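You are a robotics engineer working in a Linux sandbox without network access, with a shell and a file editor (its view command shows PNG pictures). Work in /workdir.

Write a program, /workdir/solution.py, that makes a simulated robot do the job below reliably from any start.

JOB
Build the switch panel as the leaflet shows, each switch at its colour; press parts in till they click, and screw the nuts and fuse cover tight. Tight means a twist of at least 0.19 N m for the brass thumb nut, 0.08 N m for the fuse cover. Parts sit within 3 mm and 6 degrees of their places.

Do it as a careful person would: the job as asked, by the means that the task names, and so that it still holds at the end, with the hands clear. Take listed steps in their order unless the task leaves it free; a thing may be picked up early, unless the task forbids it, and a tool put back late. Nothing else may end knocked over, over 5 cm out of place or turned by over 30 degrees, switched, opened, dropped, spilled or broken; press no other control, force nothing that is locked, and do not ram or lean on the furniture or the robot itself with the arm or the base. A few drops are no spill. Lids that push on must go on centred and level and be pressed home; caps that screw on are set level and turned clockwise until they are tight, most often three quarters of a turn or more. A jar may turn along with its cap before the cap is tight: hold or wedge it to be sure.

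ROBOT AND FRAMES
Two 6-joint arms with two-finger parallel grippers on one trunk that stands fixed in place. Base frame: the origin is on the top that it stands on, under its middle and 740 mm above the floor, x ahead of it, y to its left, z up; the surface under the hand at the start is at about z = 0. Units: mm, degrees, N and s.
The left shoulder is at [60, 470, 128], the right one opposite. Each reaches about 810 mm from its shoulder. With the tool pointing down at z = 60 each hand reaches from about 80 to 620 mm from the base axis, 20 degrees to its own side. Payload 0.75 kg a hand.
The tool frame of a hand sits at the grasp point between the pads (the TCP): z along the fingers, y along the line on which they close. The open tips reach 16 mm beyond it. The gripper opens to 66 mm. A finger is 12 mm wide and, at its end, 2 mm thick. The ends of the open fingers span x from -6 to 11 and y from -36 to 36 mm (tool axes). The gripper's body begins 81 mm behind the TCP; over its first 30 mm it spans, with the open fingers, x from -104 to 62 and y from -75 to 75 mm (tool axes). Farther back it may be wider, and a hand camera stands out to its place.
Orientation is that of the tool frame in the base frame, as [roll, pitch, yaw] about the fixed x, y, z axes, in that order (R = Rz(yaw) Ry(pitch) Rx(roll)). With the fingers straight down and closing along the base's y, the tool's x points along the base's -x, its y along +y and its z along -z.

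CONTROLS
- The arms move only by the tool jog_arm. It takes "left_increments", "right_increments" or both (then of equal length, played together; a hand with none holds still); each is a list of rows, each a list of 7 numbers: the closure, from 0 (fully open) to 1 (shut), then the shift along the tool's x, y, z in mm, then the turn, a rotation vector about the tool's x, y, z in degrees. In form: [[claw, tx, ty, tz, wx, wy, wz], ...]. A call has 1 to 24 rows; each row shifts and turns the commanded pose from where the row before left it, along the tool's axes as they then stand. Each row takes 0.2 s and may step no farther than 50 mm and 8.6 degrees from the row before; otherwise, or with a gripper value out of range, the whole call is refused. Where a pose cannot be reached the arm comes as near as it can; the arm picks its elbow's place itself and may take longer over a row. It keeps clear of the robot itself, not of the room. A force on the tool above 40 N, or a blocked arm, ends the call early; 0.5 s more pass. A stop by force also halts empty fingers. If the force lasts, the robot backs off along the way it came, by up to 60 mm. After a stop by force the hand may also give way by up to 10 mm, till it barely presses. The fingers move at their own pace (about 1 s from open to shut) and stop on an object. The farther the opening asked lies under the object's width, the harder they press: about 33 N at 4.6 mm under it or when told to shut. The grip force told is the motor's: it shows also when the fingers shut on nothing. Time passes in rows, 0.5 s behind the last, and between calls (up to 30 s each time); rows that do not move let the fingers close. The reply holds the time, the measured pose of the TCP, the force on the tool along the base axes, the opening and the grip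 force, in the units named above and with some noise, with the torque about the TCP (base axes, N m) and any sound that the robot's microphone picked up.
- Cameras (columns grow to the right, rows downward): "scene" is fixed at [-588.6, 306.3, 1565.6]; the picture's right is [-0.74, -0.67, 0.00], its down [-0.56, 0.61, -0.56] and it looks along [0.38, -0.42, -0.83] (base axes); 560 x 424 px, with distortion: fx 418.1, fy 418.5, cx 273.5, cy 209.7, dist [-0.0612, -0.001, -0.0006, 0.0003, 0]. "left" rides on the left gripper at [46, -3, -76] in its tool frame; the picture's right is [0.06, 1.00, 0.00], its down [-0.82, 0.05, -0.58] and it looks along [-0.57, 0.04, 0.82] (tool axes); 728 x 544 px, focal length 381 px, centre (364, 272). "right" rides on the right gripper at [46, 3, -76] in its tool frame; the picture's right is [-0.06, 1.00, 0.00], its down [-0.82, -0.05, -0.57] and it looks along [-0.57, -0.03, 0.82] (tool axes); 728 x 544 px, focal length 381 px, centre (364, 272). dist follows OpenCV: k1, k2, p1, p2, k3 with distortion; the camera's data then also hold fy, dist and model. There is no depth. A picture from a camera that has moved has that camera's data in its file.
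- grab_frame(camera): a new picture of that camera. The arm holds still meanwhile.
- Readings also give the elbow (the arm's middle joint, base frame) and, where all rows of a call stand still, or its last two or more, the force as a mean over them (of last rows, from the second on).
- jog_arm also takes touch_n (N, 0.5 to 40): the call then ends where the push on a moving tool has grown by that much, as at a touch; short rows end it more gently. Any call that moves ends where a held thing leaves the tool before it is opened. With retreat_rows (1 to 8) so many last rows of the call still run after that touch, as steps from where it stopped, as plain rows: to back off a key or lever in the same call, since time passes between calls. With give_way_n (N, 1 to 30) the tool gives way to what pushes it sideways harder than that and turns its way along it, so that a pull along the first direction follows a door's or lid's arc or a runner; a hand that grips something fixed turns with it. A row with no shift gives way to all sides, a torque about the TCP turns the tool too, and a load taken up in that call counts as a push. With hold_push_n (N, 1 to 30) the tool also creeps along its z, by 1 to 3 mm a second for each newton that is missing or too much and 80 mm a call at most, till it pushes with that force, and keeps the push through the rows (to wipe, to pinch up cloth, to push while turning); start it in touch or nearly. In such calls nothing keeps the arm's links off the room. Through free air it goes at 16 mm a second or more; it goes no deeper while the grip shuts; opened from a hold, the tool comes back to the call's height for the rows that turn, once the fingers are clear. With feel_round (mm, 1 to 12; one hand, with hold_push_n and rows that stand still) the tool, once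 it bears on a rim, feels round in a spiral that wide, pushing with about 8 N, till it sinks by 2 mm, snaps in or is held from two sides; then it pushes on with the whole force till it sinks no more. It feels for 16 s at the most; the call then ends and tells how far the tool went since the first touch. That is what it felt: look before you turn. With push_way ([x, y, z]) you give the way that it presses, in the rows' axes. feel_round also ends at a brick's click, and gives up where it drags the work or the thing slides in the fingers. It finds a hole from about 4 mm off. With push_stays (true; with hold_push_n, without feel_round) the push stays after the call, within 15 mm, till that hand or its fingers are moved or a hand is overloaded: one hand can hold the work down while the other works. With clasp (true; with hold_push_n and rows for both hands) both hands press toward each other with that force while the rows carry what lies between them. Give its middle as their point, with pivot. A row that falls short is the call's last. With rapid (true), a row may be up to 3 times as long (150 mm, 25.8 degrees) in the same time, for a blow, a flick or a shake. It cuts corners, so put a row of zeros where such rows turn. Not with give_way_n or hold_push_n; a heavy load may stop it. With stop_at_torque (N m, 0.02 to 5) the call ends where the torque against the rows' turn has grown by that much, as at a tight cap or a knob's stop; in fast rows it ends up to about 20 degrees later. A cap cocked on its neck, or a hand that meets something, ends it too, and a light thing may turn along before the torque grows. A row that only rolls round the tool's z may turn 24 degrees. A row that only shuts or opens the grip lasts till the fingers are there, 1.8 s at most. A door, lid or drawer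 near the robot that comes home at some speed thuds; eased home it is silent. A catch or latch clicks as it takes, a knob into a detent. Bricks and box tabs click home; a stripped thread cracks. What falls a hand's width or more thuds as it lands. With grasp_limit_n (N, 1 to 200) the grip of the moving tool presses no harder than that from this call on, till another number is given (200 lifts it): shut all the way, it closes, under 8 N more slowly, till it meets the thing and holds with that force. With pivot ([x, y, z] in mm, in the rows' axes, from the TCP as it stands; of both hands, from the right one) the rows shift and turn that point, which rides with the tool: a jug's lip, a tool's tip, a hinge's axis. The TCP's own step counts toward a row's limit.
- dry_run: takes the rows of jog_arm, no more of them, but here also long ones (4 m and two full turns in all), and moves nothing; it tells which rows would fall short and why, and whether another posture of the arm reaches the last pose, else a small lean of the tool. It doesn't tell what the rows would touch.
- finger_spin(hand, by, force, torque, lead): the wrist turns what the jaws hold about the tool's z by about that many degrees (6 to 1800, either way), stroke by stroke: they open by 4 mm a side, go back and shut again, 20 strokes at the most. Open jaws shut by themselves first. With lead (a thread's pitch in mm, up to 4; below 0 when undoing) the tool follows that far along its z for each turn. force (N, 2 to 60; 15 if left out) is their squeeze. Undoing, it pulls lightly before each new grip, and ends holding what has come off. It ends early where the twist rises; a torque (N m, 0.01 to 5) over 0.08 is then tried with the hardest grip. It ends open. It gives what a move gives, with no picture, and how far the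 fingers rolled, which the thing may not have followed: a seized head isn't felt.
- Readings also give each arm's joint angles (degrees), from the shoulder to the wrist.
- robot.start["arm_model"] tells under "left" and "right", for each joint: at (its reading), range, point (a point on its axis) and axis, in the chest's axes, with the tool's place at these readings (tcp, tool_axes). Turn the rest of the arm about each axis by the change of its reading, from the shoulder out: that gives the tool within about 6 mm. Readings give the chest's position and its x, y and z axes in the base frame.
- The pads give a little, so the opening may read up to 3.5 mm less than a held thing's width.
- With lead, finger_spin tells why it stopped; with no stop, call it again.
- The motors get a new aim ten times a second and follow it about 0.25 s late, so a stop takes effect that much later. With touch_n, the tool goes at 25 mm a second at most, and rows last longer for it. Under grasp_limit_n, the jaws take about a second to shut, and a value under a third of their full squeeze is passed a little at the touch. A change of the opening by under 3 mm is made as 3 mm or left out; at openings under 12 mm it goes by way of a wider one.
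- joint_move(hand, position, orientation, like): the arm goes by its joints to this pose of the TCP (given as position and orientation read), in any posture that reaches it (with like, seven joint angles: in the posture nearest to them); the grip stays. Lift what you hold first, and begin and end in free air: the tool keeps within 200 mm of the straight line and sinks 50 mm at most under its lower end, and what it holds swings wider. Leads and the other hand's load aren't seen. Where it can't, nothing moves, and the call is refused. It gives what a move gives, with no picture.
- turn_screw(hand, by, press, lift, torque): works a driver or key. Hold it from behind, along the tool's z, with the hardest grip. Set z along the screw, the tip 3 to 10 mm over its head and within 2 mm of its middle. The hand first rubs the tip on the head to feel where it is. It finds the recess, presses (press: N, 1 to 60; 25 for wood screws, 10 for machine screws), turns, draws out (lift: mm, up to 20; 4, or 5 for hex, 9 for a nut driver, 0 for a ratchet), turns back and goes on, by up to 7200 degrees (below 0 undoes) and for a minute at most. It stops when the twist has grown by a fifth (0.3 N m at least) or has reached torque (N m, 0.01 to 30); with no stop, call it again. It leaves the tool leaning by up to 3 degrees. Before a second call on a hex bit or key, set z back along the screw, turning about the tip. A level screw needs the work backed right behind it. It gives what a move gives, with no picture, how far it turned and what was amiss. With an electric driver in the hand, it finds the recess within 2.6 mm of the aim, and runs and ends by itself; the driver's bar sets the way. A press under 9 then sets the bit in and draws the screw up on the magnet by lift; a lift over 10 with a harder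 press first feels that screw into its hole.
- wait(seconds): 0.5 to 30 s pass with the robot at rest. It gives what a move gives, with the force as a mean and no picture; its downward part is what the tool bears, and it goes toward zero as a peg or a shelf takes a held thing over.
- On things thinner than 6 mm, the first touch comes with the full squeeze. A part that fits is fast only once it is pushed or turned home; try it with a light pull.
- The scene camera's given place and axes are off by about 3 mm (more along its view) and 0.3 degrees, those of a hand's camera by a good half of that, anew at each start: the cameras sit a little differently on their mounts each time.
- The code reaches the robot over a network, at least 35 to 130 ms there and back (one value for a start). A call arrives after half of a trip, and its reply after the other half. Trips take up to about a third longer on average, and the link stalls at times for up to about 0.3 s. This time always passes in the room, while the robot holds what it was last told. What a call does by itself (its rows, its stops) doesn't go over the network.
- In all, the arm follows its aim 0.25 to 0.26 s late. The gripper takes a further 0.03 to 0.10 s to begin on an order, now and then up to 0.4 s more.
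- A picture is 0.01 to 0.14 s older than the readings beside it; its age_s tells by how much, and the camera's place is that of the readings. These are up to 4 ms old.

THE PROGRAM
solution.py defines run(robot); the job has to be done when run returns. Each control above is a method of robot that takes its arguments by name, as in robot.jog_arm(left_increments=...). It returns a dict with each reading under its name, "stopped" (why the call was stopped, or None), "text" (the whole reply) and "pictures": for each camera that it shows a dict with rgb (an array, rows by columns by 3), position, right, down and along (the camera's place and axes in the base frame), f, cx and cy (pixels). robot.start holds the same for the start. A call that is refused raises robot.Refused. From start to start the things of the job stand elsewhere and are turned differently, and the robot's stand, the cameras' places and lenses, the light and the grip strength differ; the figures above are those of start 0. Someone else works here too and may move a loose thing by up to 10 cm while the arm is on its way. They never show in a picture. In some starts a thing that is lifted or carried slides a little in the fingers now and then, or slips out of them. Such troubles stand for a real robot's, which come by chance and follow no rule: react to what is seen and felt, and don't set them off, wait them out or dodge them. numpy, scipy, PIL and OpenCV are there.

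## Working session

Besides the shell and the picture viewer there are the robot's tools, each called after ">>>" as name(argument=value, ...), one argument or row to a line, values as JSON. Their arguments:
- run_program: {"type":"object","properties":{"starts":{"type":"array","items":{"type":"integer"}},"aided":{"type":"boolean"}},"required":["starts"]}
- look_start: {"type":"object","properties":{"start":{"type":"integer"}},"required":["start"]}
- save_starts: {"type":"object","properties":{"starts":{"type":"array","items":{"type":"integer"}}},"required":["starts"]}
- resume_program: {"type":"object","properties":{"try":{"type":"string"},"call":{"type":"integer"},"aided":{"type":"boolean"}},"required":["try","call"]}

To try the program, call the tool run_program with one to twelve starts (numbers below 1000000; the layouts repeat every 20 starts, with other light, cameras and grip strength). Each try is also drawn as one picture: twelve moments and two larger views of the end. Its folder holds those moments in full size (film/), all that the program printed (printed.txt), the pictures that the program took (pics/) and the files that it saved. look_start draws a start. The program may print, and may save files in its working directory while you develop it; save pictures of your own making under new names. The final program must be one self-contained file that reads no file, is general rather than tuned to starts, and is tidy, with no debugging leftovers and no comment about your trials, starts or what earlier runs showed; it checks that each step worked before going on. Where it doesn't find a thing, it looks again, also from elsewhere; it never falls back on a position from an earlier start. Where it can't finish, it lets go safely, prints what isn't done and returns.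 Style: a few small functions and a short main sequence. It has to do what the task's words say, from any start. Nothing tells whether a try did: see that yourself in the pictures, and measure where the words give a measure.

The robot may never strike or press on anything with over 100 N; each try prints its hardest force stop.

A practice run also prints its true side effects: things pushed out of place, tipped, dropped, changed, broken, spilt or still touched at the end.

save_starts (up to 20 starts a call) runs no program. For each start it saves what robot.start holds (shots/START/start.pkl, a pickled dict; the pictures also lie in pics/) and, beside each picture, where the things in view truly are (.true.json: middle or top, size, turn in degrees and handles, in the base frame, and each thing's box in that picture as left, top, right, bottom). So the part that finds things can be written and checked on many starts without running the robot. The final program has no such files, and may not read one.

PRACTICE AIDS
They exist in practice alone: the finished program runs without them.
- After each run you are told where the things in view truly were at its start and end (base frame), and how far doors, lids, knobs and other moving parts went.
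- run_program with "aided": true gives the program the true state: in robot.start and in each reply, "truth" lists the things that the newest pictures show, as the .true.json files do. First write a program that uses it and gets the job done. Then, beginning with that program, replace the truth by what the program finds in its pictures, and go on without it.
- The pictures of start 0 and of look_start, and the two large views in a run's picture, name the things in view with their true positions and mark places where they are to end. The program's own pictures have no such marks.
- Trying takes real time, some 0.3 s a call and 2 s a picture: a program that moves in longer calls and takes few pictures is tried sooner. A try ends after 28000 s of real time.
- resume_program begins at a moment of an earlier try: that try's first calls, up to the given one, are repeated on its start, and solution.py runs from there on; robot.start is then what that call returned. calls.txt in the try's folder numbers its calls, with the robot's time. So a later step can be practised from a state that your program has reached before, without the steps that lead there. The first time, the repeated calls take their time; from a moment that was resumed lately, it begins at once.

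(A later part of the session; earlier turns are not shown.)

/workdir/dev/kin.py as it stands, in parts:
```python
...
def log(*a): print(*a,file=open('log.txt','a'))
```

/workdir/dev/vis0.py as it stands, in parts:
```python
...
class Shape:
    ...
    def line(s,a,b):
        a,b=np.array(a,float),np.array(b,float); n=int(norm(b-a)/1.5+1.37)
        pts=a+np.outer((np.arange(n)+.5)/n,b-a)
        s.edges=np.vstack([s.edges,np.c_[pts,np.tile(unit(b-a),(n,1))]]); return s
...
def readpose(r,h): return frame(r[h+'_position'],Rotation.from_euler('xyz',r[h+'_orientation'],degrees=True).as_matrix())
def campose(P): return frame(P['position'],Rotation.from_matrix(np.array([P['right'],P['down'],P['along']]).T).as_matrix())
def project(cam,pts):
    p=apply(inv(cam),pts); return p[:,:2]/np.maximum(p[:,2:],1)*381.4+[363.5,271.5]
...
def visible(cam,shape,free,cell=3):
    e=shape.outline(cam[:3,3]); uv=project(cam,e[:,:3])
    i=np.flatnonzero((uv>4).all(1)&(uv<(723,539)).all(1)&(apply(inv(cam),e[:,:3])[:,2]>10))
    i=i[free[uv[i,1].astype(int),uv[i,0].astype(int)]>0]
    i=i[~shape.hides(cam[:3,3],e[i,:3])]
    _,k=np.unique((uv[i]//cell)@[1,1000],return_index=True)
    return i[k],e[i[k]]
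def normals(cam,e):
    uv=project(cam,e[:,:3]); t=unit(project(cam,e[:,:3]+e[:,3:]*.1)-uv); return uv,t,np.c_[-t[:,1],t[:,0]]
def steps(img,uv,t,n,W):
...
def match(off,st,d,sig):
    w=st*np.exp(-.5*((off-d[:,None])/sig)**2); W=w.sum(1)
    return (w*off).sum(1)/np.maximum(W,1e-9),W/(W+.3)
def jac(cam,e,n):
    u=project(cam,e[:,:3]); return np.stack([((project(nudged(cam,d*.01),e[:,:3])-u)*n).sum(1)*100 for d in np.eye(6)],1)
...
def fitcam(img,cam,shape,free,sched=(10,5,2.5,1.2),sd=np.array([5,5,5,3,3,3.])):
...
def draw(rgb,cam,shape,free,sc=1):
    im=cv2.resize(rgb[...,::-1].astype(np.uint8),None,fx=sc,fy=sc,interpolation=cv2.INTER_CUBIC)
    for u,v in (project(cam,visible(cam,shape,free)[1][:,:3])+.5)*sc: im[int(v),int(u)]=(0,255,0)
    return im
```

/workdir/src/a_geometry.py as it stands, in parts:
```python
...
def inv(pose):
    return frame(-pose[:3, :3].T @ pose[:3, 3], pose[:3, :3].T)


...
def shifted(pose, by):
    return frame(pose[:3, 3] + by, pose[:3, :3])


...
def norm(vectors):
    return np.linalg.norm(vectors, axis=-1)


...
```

>>> run_program(
  starts=[16],
  aided=true,
)

```text
start 16: the program ran to its end; ended at 66 s after 64 calls; force stops 0; side effects: none; picture: runs/006_start16/film.png
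truly, at the start (base frame, mm): led driver middle [461.0, 298.0, 22.0], turned 171.0 degrees; dimmer unit middle [223.0, 30.0, 41.0], turned -139.0 degrees; plywood fascia middle [420.0, -40.0, 37.0], turned -90.0 degrees; fuse middle [260.0, -308.0, 35.0], turned -90.0 degrees; terminal block middle [496.0, 60.0, 21.0], turned -177.0 degrees; brass thumb nut middle [238.0, -350.0, 22.0], turned -157.0 degrees; brass thumb nut middle [355.0, -390.0, 22.0], turned 21.0 degrees; red snap-in switch middle [310.0, 175.0, 31.0], turned -90.0 degrees; green snap-in switch middle [310.0, 275.0, 31.0], turned -90.0 degrees; blue snap-in switch middle [310.0, 225.0, 31.0], turned -90.0 degrees; round outlet middle [260.0, -255.0, 33.0], turned -90.0 degrees; dimmer knob middle [288.0, -355.0, 23.0], turned 154.0 degrees; fuse cover middle [224.0, -87.0, 25.0], turned 40.0 degrees; panel housing middle [305.0, -40.0, 42.0], turned -90.0 degrees; switch panel board middle [370.0, -40.0, 19.0], turned -90.0 degrees; switch panel leaflet middle [666.0, 25.0, 133.0], turned -86.0 degrees
truly, at the end (base frame, mm): led driver middle [461.0, 298.0, 22.0], turned 171.0 degrees; dimmer unit middle [223.0, 30.0, 41.0], turned -139.0 degrees; plywood fascia middle [420.0, -40.0, 37.0], turned -90.0 degrees; fuse middle [260.0, -308.0, 35.0], turned -90.0 degrees; terminal block middle [496.0, 60.0, 21.0], turned -177.0 degrees; brass thumb nut middle [238.0, -350.0, 22.0], turned -157.0 degrees; brass thumb nut middle [355.0, -390.0, 22.0], turned 21.0 degrees; red snap-in switch middle [310.0, 175.0, 31.0], turned -90.0 degrees; green snap-in switch middle [310.0, 275.0, 31.0], turned -90.0 degrees; blue snap-in switch middle [310.0, 225.0, 31.0], turned -90.0 degrees; round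 outlet middle [260.0, -255.0, 33.0], turned -90.0 degrees; dimmer knob middle [288.0, -355.0, 23.0], turned 154.0 degrees; fuse cover middle [224.0, -87.0, 25.0], turned 40.0 degrees; switch panel board middle [370.0, -40.0, 19.0], turned -90.0 degrees; panel housing middle [305.0, -40.0, 42.0], turned -90.0 degrees; switch panel leaflet middle [666.0, 25.0, 133.0], turned -86.0 degrees
```

```bash
cd /workdir; sed 's/left //; s/ None//; s/  */ /g; s/ 6[56].[0-9]$//' runs/006_start16/log.txt
```

```text
1.8 cmd [350. 200. 200.] err [-0.2 -2.4 -2.4] [-0. 0.6 0.1] dq [ 0.07 0.61 -0.35 0.41 0.18 0.14] [1.5, -1.4, 1.2]
3.2 cmd [400. 200. 100.] err [-1.5 -2.6 5.3] [-0.7 -0.2 0.2] dq [ 0.2 -0.61 -0.14 0.44 0.15 0.26] [-0.3, -0.1, 1.0]
4.4 cmd [400. 200. 100.] err [-0.9 -2.7 4.6] [-0.8 -0.2 0.2] dq [ 0.12 -0.51 -0.15 0.53 -0. 0.16] [0.2, -0.4, 0.7]
5.6 cmd [400. 200. 100.] err [-0.9 -2.7 4.6] [-0.8 -0.2 0.2] dq [ 0.12 -0.51 -0.15 0.53 -0. 0.16] [0.0, -0.9, 0.3]
6.8 cmd [400. 200. 100.] err [-0.9 -2.6 4.6] [-0.8 -0.2 0.2] dq [ 0.11 -0.52 -0.13 0.53 -0.01 0.15] [1.2, 0.0, 2.1]
axis 0
7.6 cmd [401. 200. 100.] err [-1.7 -2.2 4.1] [-0.7 -0.2 0.1] dq [ 0.17 -0.61 0.11 0.45 -0.09 0.13] [0.0, -0.3, 0.0]
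8.4 cmd [402. 200. 100.] err [-2.7 -1.4 2.4] [-0.5 0.1 0.1] dq [ 0.16 -0.52 0.31 0.48 -0.02 0.11] [-1.7, 1.0, 0.2]
9.2 cmd [403. 200. 100.] err [-3. -0.6 1.1] [-0.4 0.2 0.1] dq [ 0.11 -0.48 0.52 0.46 -0.13 0.06] [-2.5, 1.0, 0.3]
10.0 cmd [404. 200. 100.] err [-3.6 -0.9 1.2] [-0.4 0.3 0.1] dq [ 0.16 -0.49 0.51 0.53 -0.03 0.09] [-1.9, 1.1, -0.2]
10.8 cmd [405. 200. 100.] err [-4. -0.2 1.6] [-0.4 0.3 0.1] dq [ 0.12 -0.65 0.68 0.53 -0.04 0.05] [-2.4, 2.1, -0.1]
11.6 cmd [406. 200. 100.] err [-3.9 -1.3 1.2] [-0.4 0.3 0.1] dq [ 0.22 -0.49 0.51 0.53 -0.03 0.16] [-2.5, 2.0, 0.8]
12.4 cmd [405. 200. 100.] err [-2.5 -0.8 1.2] [-0.4 0.3 0.1] dq [ 0.06 -0.35 0.29 0.53 0.04 -0.01] [-1.8, 1.5, -0.1]
13.2 cmd [404. 200. 100.] err [-1.4 -0.8 1.2] [-0.4 0.3 0.1] dq [-0.03 -0.19 0.05 0.53 0.13 -0.09] [-1.6, 0.0, -0.2]
14.1 cmd [403. 200. 100.] err [-0.4 -0.9 1.3] [-0.4 0.3 0.1] dq [-0.1 -0.04 -0.2 0.53 0.23 -0.17] [0.2, -0.2, 0.1]
14.9 cmd [402. 200. 100.] err [ 0.6 -0.9 1.3] [-0.4 0.3 0.1] dq [-0.18 0.1 -0.41 0.53 0.3 -0.25] [1.2, -1.1, 0.6]
15.7 cmd [401. 200. 100.] err [ 1. -0.3 0.2] [-0.3 0.4 0.1] dq [-0.27 0.24 -0.41 0.51 0.3 -0.33] [1.8, -1.2, 0.2]
16.5 cmd [400. 200. 100.] err [ 1.9 -0.3 -0.5] [-0.3 0.4 0.1] dq [-0.35 0.41 -0.53 0.51 0.24 -0.41] [2.7, -1.4, 0.1]
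17.3 cmd [399. 200. 100.] err [ 2.2 0.3 -1.2] [-0.2 0.5 0.1] dq [-0.43 0.52 -0.55 0.49 0.29 -0.48] [2.7, -1.8, -0.2]
18.1 cmd [398. 200. 100.] err [ 1.8 1.3 -3.7] [-0. 0.7 0.1] dq [-0.48 0.68 -0.29 0.46 0.16 -0.53] [1.8, -2.2, 0.3]
axis 1
18.9 cmd [398. 201. 100.] err [ 1.8 0.3 -3.7] [-0. 0.7 0.1] dq [-0.38 0.79 -0.46 0.46 0.22 -0.43] [2.8, -2.3, -0.2]
19.7 cmd [398. 202. 100.] err [ 1.1 -0.2 -4.4] [-0. 0.8 0.1] dq [-0.3 0.84 -0.4 0.52 0.18 -0.37] [3.1, -1.8, -0.6]
20.5 cmd [398. 203. 100.] err [ 0.8 -0.9 -4.7] [-0. 0.8 0.1] dq [-0.2 0.9 -0.42 0.52 0.15 -0.27] [1.2, -2.0, 0.4]
21.3 cmd [398. 204. 100.] err [ 0.3 -1.5 -4.6] [-0. 0.8 0.1] dq [-0.1 0.89 -0.42 0.52 0.16 -0.17] [1.9, -1.2, -0.6]
22.1 cmd [398. 205. 100.] err [ 0.5 -2.6 -4.2] [-0. 0.7 0.1] dq [ 0.03 0.97 -0.62 0.46 0.2 -0.02] [1.5, -1.6, -1.1]
22.9 cmd [398. 206. 100.] err [-0.4 -2.9 -4.2] [-0. 0.8 0.1] dq [ 0.11 0.92 -0.55 0.52 0.26 0.04] [2.3, -1.5, -0.1]
23.8 cmd [398. 205. 100.] err [-0.5 -1.8 -4.4] [-0. 0.8 0.1] dq [ 0. 0.8 -0.32 0.52 0.15 -0.07] [2.8, -1.6, -0.2]
24.6 cmd [398. 204. 100.] err [-0.5 -0.8 -4.4] [-0. 0.8 0.1] dq [-0.1 0.69 -0.15 0.52 0.09 -0.18] [2.4, -1.3, 0.0]
25.4 cmd [398. 203. 100.] err [-0.5 0.2 -4.4] [-0. 0.8 0.1] dq [-0.21 0.58 0.02 0.52 0.04 -0.28] [0.7, -0.2, -0.6]
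26.2 cmd [398. 202. 100.] err [-0.5 1.2 -4.4] [-0. 0.8 0.1] dq [-0.31 0.46 0.19 0.52 -0.02 -0.38] [0.8, -0.3, -0.1]
27.0 cmd [398. 201. 100.] err [-0.5 2.2 -4.4] [-0. 0.8 0.1] dq [-0.42 0.35 0.36 0.52 -0.08 -0.49] [-0.3, 0.6, -1.1]
27.8 cmd [398. 200. 100.] err [-0.4 3.1 -4. ] [-0. 0.8 0.1] dq [-0.52 0.24 0.45 0.52 -0.06 -0.59] [-0.7, 1.0, -1.4]
28.6 cmd [398. 199. 100.] err [-0.8 2.9 -3.3] [-0. 0.7 0.1] dq [-0.44 0.11 0.5 0.46 -0.06 -0.48] [-0.3, 1.0, -1.3]
29.4 cmd [398. 198. 100.] err [-0.8 3.9 -3.3] [-0. 0.7 0.1] dq [-0.54 -0. 0.67 0.46 -0.12 -0.59] [-0.8, 1.8, -1.3]
axis 2
30.2 cmd [398. 198. 101.] err [-1.2 2.6 -3.1] [-0. 0.7 0.1] dq [-0.37 0.07 0.52 0.46 -0.04 -0.42] [-0.9, 1.0, -0.7]
31.0 cmd [398. 198. 102.] err [-0.8 2.7 -3.6] [-0. 0.7 0.1] dq [-0.41 0.15 0.51 0.46 -0.1 -0.46] [-1.6, 1.2, -0.8]
31.8 cmd [398. 198. 103.] err [-0.8 2.6 -3.6] [-0. 0.8 0.1] dq [-0.43 0.2 0.42 0.52 0.01 -0.5 ] [-0.1, 0.5, -1.1]
32.6 cmd [398. 198. 104.] err [-1.2 2.9 -4.3] [0.1 0.9 0.1] dq [-0.42 0.24 0.5 0.51 0.03 -0.48] [-0.3, 0.3, -0.5]
33.4 cmd [398. 198. 105.] err [-0.6 2.6 -3.8] [0.1 0.9 0.1] dq [-0.44 0.33 0.27 0.5 0.17 -0.5 ] [0.2, 0.4, -1.4]
34.2 cmd [398. 198. 106.] err [-0.6 2.6 -4.8] [0.1 0.9 0.1] dq [-0.44 0.39 0.38 0.5 0. -0.5 ] [0.3, -0.9, -0.8]
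35.0 cmd [398. 198. 105.] err [-0.6 2.6 -3.8] [0.1 0.9 0.1] dq [-0.44 0.33 0.27 0.5 0.17 -0.5 ] [0.2, -0.1, -0.9]
35.9 cmd [398. 198. 104.] err [-0.4 2.4 -2.8] [0.1 0.9 0.1] dq [-0.44 0.32 0.08 0.5 0.37 -0.49] [-0.6, 0.5, -1.1]
36.7 cmd [398. 198. 103.] err [-0.2 2. -1.7] [-0.1 0.7 0.1] dq [-0.43 0.15 0.11 0.54 0.22 -0.49] [0.4, 0.2, -0.5]
37.5 cmd [398. 198. 102.] err [ 0.2 1.7 -0.7] [-0.2 0.6 0.1] dq [-0.44 0.1 -0. 0.56 0.25 -0.51] [0.7, 0.2, 0.1]
38.3 cmd [398. 198. 101.] err [0.8 1.2 0.1] [-0.3 0.4 0.1] dq [-0.41 0.05 -0.09 0.51 0.17 -0.47] [1.4, -1.5, 0.5]
39.1 cmd [398. 198. 100.] err [1.3 0.7 1.1] [-0.4 0.3 0.1] dq [-0.41 0.03 -0.26 0.53 0.22 -0.47] [1.5, -1.1, -0.4]
39.9 cmd [398. 198. 99.] err [1.8 0.4 2.1] [-0.5 0.1 0.1] dq [-0.4 -0.07 -0.32 0.48 0.15 -0.45] [2.2, -0.4, 1.1]
40.7 cmd [398. 198. 98.] err [1.6 0.5 2.2] [-0.5 0.1 0.1] dq [-0.39 -0.12 -0.27 0.48 0.15 -0.44] [0.7, -0.6, 0.4]
every row is in reach
43.8 cmd [398. 198. 98.] err [1.1 0.7 1.3] [-0.6 0.2 0.1] dq [-0.44 -0.14 -0.05 0.63 -0.03 -0.54] [0.3, 0.5, 0.6] 0.0
press
45.4 cmd [400. 200. 45.] err [ 1.1 -3.1 5.4] [-1. -0.3 0.2] dq [-0.04 -0.49 -0.35 0.67 -0.01 -0.15] [0.5, -0.1, 1.1] 0.0
 [0.27, -0.26, 0.62] [0.05, 0.03, 0.01]
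46.8 cmd [400. 200. 40.] err [ 1. -3.1 6.1] [-0.9 -0.3 0.2] dq [ 0. -0.55 -0.42 0.58 0.17 -0.07] [0.0, 0.1, 1.5] 0.0
 [0.08, -0.41, 1.17] [0.02, 0.0, 0.01]
48.2 cmd [400. 200. 35.] err [ 1. -3. 5.3] [-0.9 -0.3 0.2] dq [-0.01 -0.5 -0.33 0.59 0.03 -0.09] [-0.2, -0.2, 0.5] 0.0
 [-0.09, -0.05, 0.55] [0.04, 0.05, 0.0]
49.6 cmd [400. 200. 30.] err [ 0.4 -2.8 5.5] [-0.9 -0.3 0.2] dq [ 0.02 -0.63 -0.16 0.59 -0.01 -0.08] [-0.6, -0.9, 0.4] 0.0
 [0.09, -0.35, 0.96] [0.05, 0.03, -0.02]
51.0 cmd [400. 200. 25.] err [ 1.2 -3.2 6.2] [-0.9 -0.2 0.2] dq [-0.03 -0.51 -0.5 0.67 0.3 -0.17] [-0.1, -0.1, 4.2] 0.0
 [-0.06, 0.13, 3.45] [0.04, 0.02, 0.04]
52.5 cmd [400. 200. 20.] err [ 1.2 -3.2 11.1] [-1. -0.3 0.2] dq [-0.04 -1.07 -0.66 0.69 0.87 -0.19] [-3.0, 2.3, 13.7] 0.0
 [-2.77, 2.42, 13.68] [0.09, 0.13, 0.03]
53.9 cmd [400. 200. 15.] err [ 1.1 -3.2 16. ] [-1.1 -0.5 0.2] dq [-0.01 -1.69 -0.7 0.64 1.32 -0.14] [-5.4, 4.9, 19.0] 0.0
 [-5.44, 4.52, 19.37] [0.17, 0.18, 0.1]
55.3 cmd [400. 200. 10.] err [ 1.1 -3.2 20.9] [-1.3 -0.7 0.2] dq [-0.03 -2.35 -0.69 0.68 1.68 -0.18] [-7.4, 7.6, 27.0] 0.0
 [-8.32, 7.18, 26.97] [0.23, 0.2, 0.05]
56.7 cmd [400. 200. 5.] err [ 1.1 -3.2 25.8] [-1.3 -0.7 0.3] dq [-0.02 -2.86 -0.93 0.67 2.43 -0.08] [-12.9, 9.7, 34.0] 0.0
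 [-12.55, 9.9, 34.52] [0.29, 0.25, 0.01]
58.1 cmd [400. 200. 5.] err [ 1.1 -3.2 25.8] [-1.3 -0.7 0.3] dq [-0.02 -2.86 -0.93 0.67 2.43 -0.08] [-12.0, 9.6, 35.2] 0.0
 [-12.09, 9.31, 35.1] [0.28, 0.24, 0.04]
59.5 cmd [400. 200. 15.] err [ 1.1 -3.1 16. ] [-1.3 -0.7 0.3] dq [-0.04 -1.86 -0.42 0.67 0.92 -0.09] [-5.7, 4.7, 19.7] 0.0
 [-6.52, 4.87, 21.16] [0.15, 0.1, 0.05]
60.9 cmd [400. 200. 25.] err [ 0.7 -2.8 6.3] [-1.2 -0.5 0.3] dq [-0.05 -0.87 0.07 0.73 -0.34 -0.13] [0.2, -0.2, 3.2] 0.0
 [-0.11, 0.13, 3.76] [-0.03, -0.02, -0.01]
62.5 cmd [400. 200. 35.] err [-3. 0.5 -2.5] [-0.2 0.7 0.2] dq [-0.08 0.04 0.49 0.68 -0.1 -0.21] [-1.0, 1.2, -1.4] 0.0
 [-1.06, 0.73, -0.46] [-0.03, 0.02, 0.0]
63.9 cmd [400. 200. 45.] err [-4.4 1.3 -9. ] [0.3 1.3 0.2] dq [-0.04 0.8 0.65 0.65 -0.25 -0.15] [0.1, -0.1, -1.9] 0.0
 [0.03, -0.49, -1.6] [-0.04, 0.0, 0.03]
65.5 cmd [400. 200. 60.] err [-3.9 0.7 -8.4] [0.3 1.3 0.2] dq [-0.02 0.81 0.49 0.64 -0.09 -0.1 ] [-1.1, -1.2, -1.4] 0.0
 [0.03, -0.31, -1.29] [0.01, -0.02, 0.06]
```

```bash
cd /workdir
cat > dev/crop.py <<'E'
exec(open('/workdir/dev/vis0.py').read())
T=[]
for st,names in((6,('dimmer unit','brass thumb nut','terminal block','dimmer knob')),(1,('dimmer knob','led driver')),(16,('blue snap-in switch','round outlet','brass thumb nut'))):
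    for P in pickle.load(open(f'runs/004_start{st}/log.pkl','rb')):
        for t in P['truth']:
            if t['name'] in names and norm(np.array(t['centre'])-P['read'][P['h']+'_position'])<(62 if st!=16 or P['along'][2]>-.6 else 0):
                u,v=project(campose(P),[t['centre']])[0]
                T.append(cv2.resize(cv2.getRectSubPix(np.ascontiguousarray(P['rgb'][...,::-1]),(220,220),(u,max(v,110)))[::-1,::-1],None,fx=1.5,fy=1.5,interpolation=cv2.INTER_CUBIC))
while len(T)%6:T.append(T[0]*0)
cv2.imwrite('pics/m.png',np.vstack([np.hstack(T[i:i+6]) for i in range(0,len(T),6)]))
E
python3 dev/crop.py
```

```text
(no output)
```

View /workdir/pics/m.png

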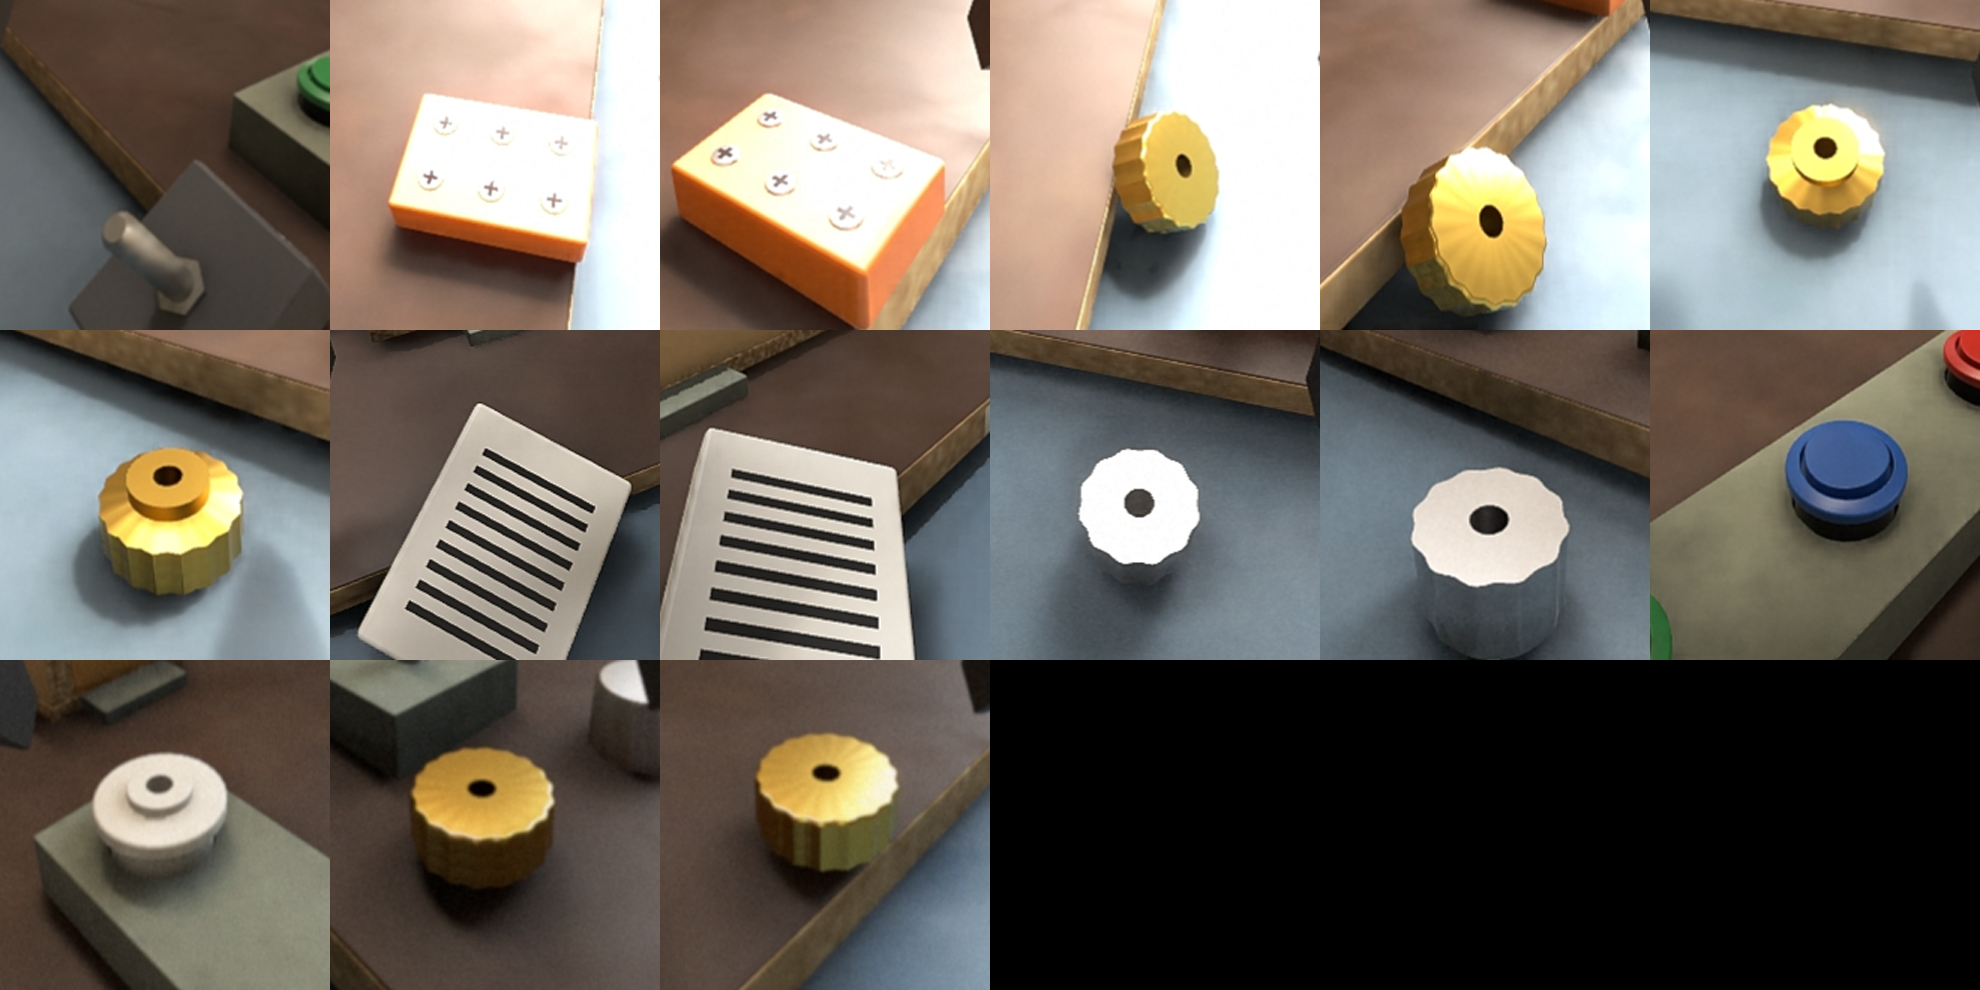

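```bash
cd /workdir; cat > dev/fing2.py <<'E'
exec(open('/workdir/dev/vis0.py').read())
from scipy.optimize import least_squares
L=pickle.load(open('runs/005_start15/log.pkl','rb'))
G=dict(w=10,t=1.2,fx=-22,fy=4.2,nx=20,ny=22,vx=.6,vy=2.1,vz=-1.2)
def build(g,gap):
    s=Shape();g=type('g',(),g)
    for k in(1,-1):
        p=lambda x,y,z:(x,k*(y+gap/2),z)
        s.line(p(2.5-g.w/2,0,16),p(2.5+g.w/2,0,16)).line(p(2.5-g.w/2,0,16),p(g.fx,g.fy,-40)).line(p(2.5+g.w/2,g.t,16),p(g.nx,g.ny,-30))
    return s
V=[];M={}
for i in(0,1,2,6,7,8):
    P=L[i];h=P['h'];M[h]=shifted(inv(readpose(P['read'],h))@campose(P),[-4,0,1] if h=='left' else [0,0,0])
    V.append((h,P['read'][h+'_finger_gap'],cv2.GaussianBlur(P['rgb'].astype(np.float32),(0,0),.7)))
G['nx']=18;G['ny']=18
K=list(G);free=np.ones((544,728),np.uint8)
for sig in(15,15,10,10,6,4,3,2,1,1):
    A=[];b=[];ws=[]
    for h,gap,img in V:
        cam=M[h];S=build(G,gap);i,e=visible(cam,S,free);uv,t,n=normals(cam,e);off,st=steps(img,uv,t,n,int(2.5*sig+2));r,w=match(off,st*(st>.7),0*uv[:,0],sig)
        J=np.zeros((len(r),6+len(K)));k=0 if h=='left' else 3
        J[:,k:k+3]=jac(cam,e,n)[:,:3];J[:,6:]=np.stack([((project(cam,build({**G,k:G[k]+1e-5},gap).edges[i,:3])-uv)*n).sum(1)*1e5 for k in K],1)
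        A.append(J*w[:,None]**.5);b.append(r*w**.5);ws.append(w.mean())
    A=np.vstack(A);b=np.concatenate(b);d=np.linalg.solve(A.T@A+np.eye(A.shape[1])*.5,A.T@b)
    M['left']=shifted(M['left'],d[:3]);M['right']=shifted(M['right'],d[3:6])
    for k,x in zip(K,d[6:]):G[k]+=x
print(np.array(ws),b.std(),{k:round(float(x),2) for k,x in G.items()},M['left'][:3,3],M['right'][:3,3])
R=[]
for s in range(20):
    d=pickle.load(open(f'shots/{s}/start.pkl','rb'));o=[]
    for h in('left','right'):
        P=d['pictures'][h];m=inv(readpose(d,h))@campose(P);img=cv2.GaussianBlur(P['rgb'].astype(np.float32),(0,0),.7)
        c,sc,_=fitcam(img,m,build(G,66),free,(12,8,5,3,1.5,1),np.array([3,3,3,.01,.01,.01]));o+=[*c[:3,3],sc]
    R.append(o)
R=np.array(R);print(R[:8]);print(np.median(R,0),R.std(0))
E
python3 dev/fing2.py
```

```text
[0.73 0.76 0.72 0.38 0.36 0.49] 0.3916809510111901 {'w': 8.38, 't': 8.08, 'fx': -21.5, 'fy': 5.5, 'nx': 16.89, 'ny': 24.35, 'vx': 0.6, 'vy': 2.1, 'vz': -1.2} [ 44.15  -2.47 -76.2 ] [ 41.46   4.55 -61.71]
[[ 47.03  -0.78 -78.44   0.68  44.45   1.34 -74.4    0.7 ]
 [ 48.95  -0.68 -76.79   0.74  48.92   3.33 -78.51   0.74]
 [ 45.23  -2.78 -76.53   0.75  48.12   3.17 -77.19   0.74]
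 [ 44.5   -3.3  -76.72   0.74  47.99   2.96 -77.74   0.73]
 [ 44.54  -2.97 -77.84   0.67  48.16   3.66 -76.59   0.74]
 [ 45.74  -3.88 -73.73   0.75  47.62   2.64 -78.72   0.72]
 [ 44.91  -2.25 -74.79   0.6   45.14   2.57 -75.11   0.73]
 [ 45.22  -2.55 -77.03   0.71  46.49   0.98 -74.59   0.75]]
[ 46.22  -2.52 -76.53   0.73  47.17   3.07 -76.43   0.73] [1.39 0.94 1.36 0.04 1.31 0.89 1.64 0.03]
```

```bash
cd /workdir; sed -i "s/for i in(0,1,2,6,7,8)/for i in(0,1,2,5)/; s/G\['nx'\]=18;G\['ny'\]=18/G['nx']=15;G['ny']=10/; s/p(g.nx,g.ny,-30)/p(g.nx,g.ny,-10)/; s/for sig in(15,15,10,10,6/for sig in(6,6,6/" dev/fing2.py; cat >> dev/fing2.py <<'E'
cv2.imwrite('pics/m.png',np.vstack([draw(V[i][2],M['left'],build(G,V[i][1]),free,2)[300:640] for i in(0,2)]+[draw(img,c,build(G,66),free,2)[300:640]]))
E
python3 dev/fing2.py
```

```text
Traceback (most recent call last):
  File "/workdir/dev/fing2.py", line 25, in <module>
    M['left']=shifted(M['left'],d[:3]);M['right']=shifted(M['right'],d[3:6])
                                                          ~^^^^^^^^^
KeyError: 'right'
```

View /workdir/pics/m.png

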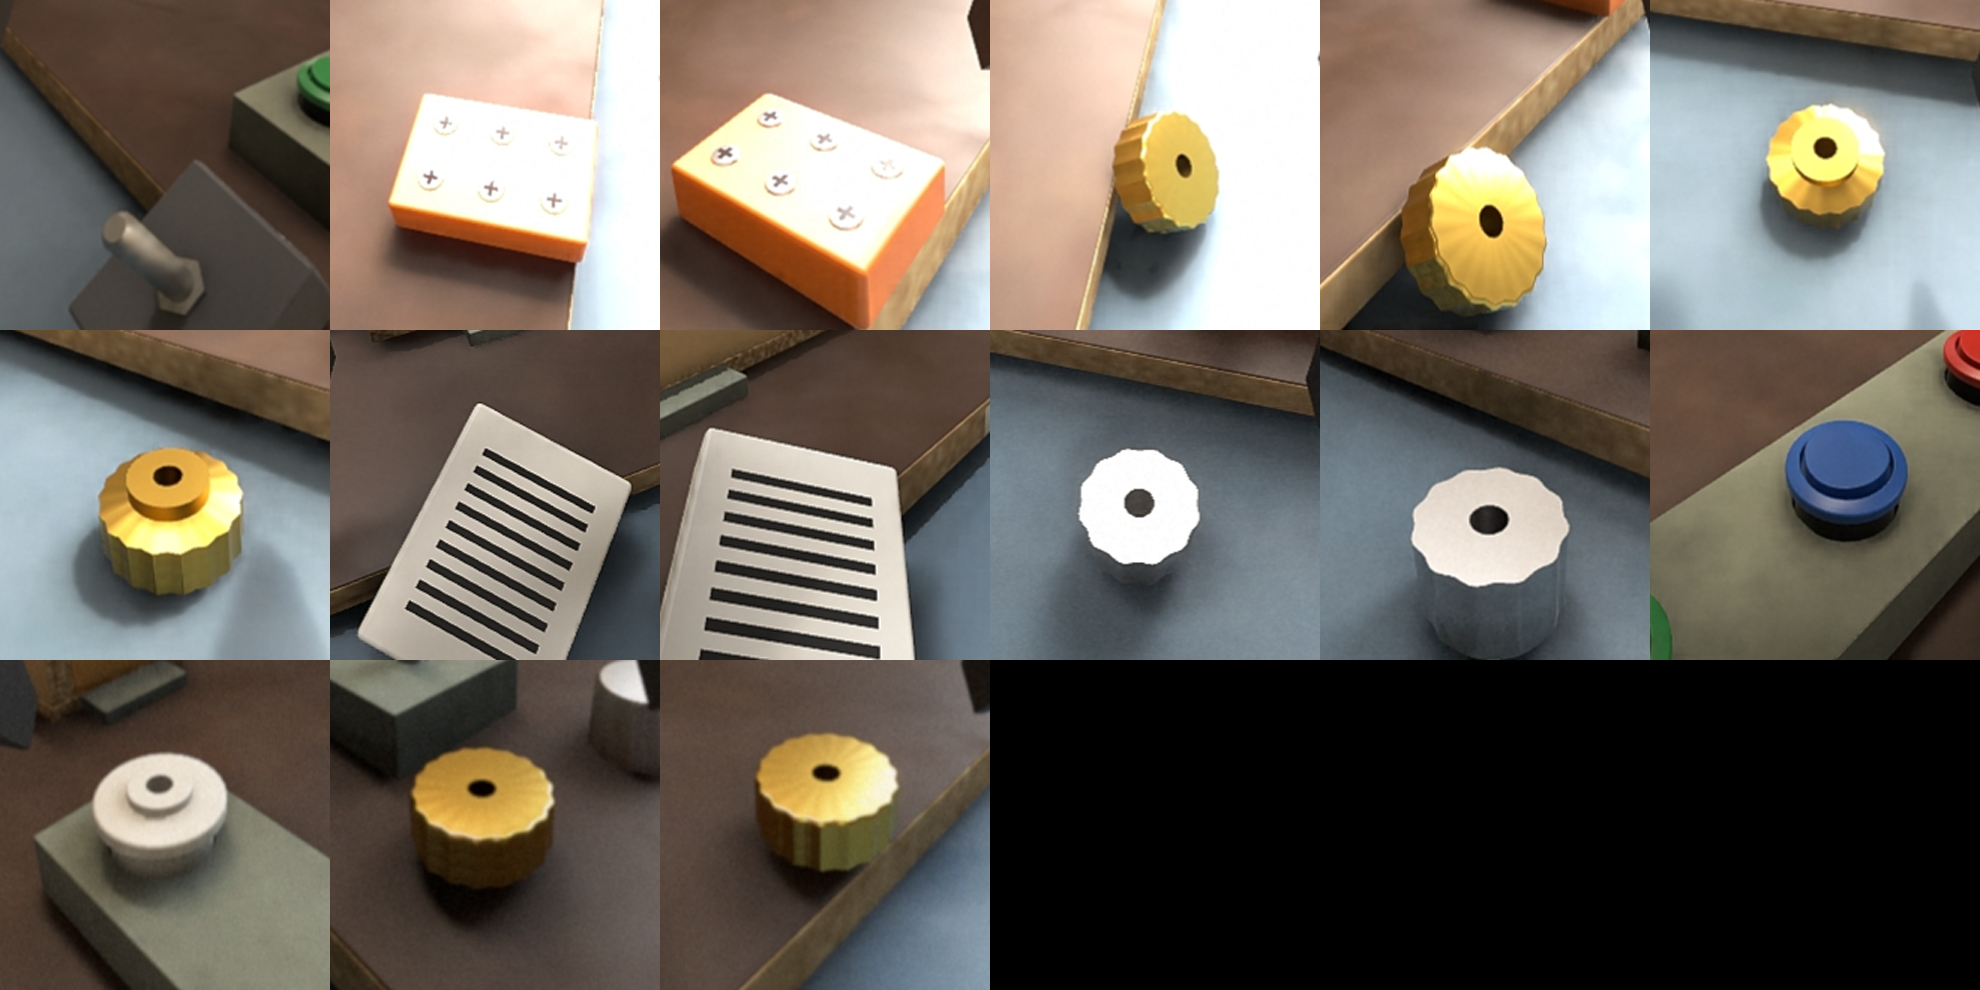

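```bash
cd /workdir; sed -i "s/V=\[\];M={}/V=[];M={'right':np.eye(4)}/" dev/fing2.py; python3 dev/fing2.py | sed -n '1p;$p'
```

```text
[0.76 0.76 0.76 0.76] 0.25823862223124905 {'w': 9.77, 't': 2.56, 'fx': -22.21, 'fy': 5.42, 'nx': 12.83, 'ny': 12.87, 'vx': 0.6, 'vy': 2.1, 'vz': -1.2} [ 43.31  -2.51 -76.16] [0. 0. 0.]
[ 45.43  -2.5  -76.42   0.73  46.38   3.04 -76.43   0.73] [1.36 0.93 1.37 0.04 1.29 0.89 1.64 0.03]
```

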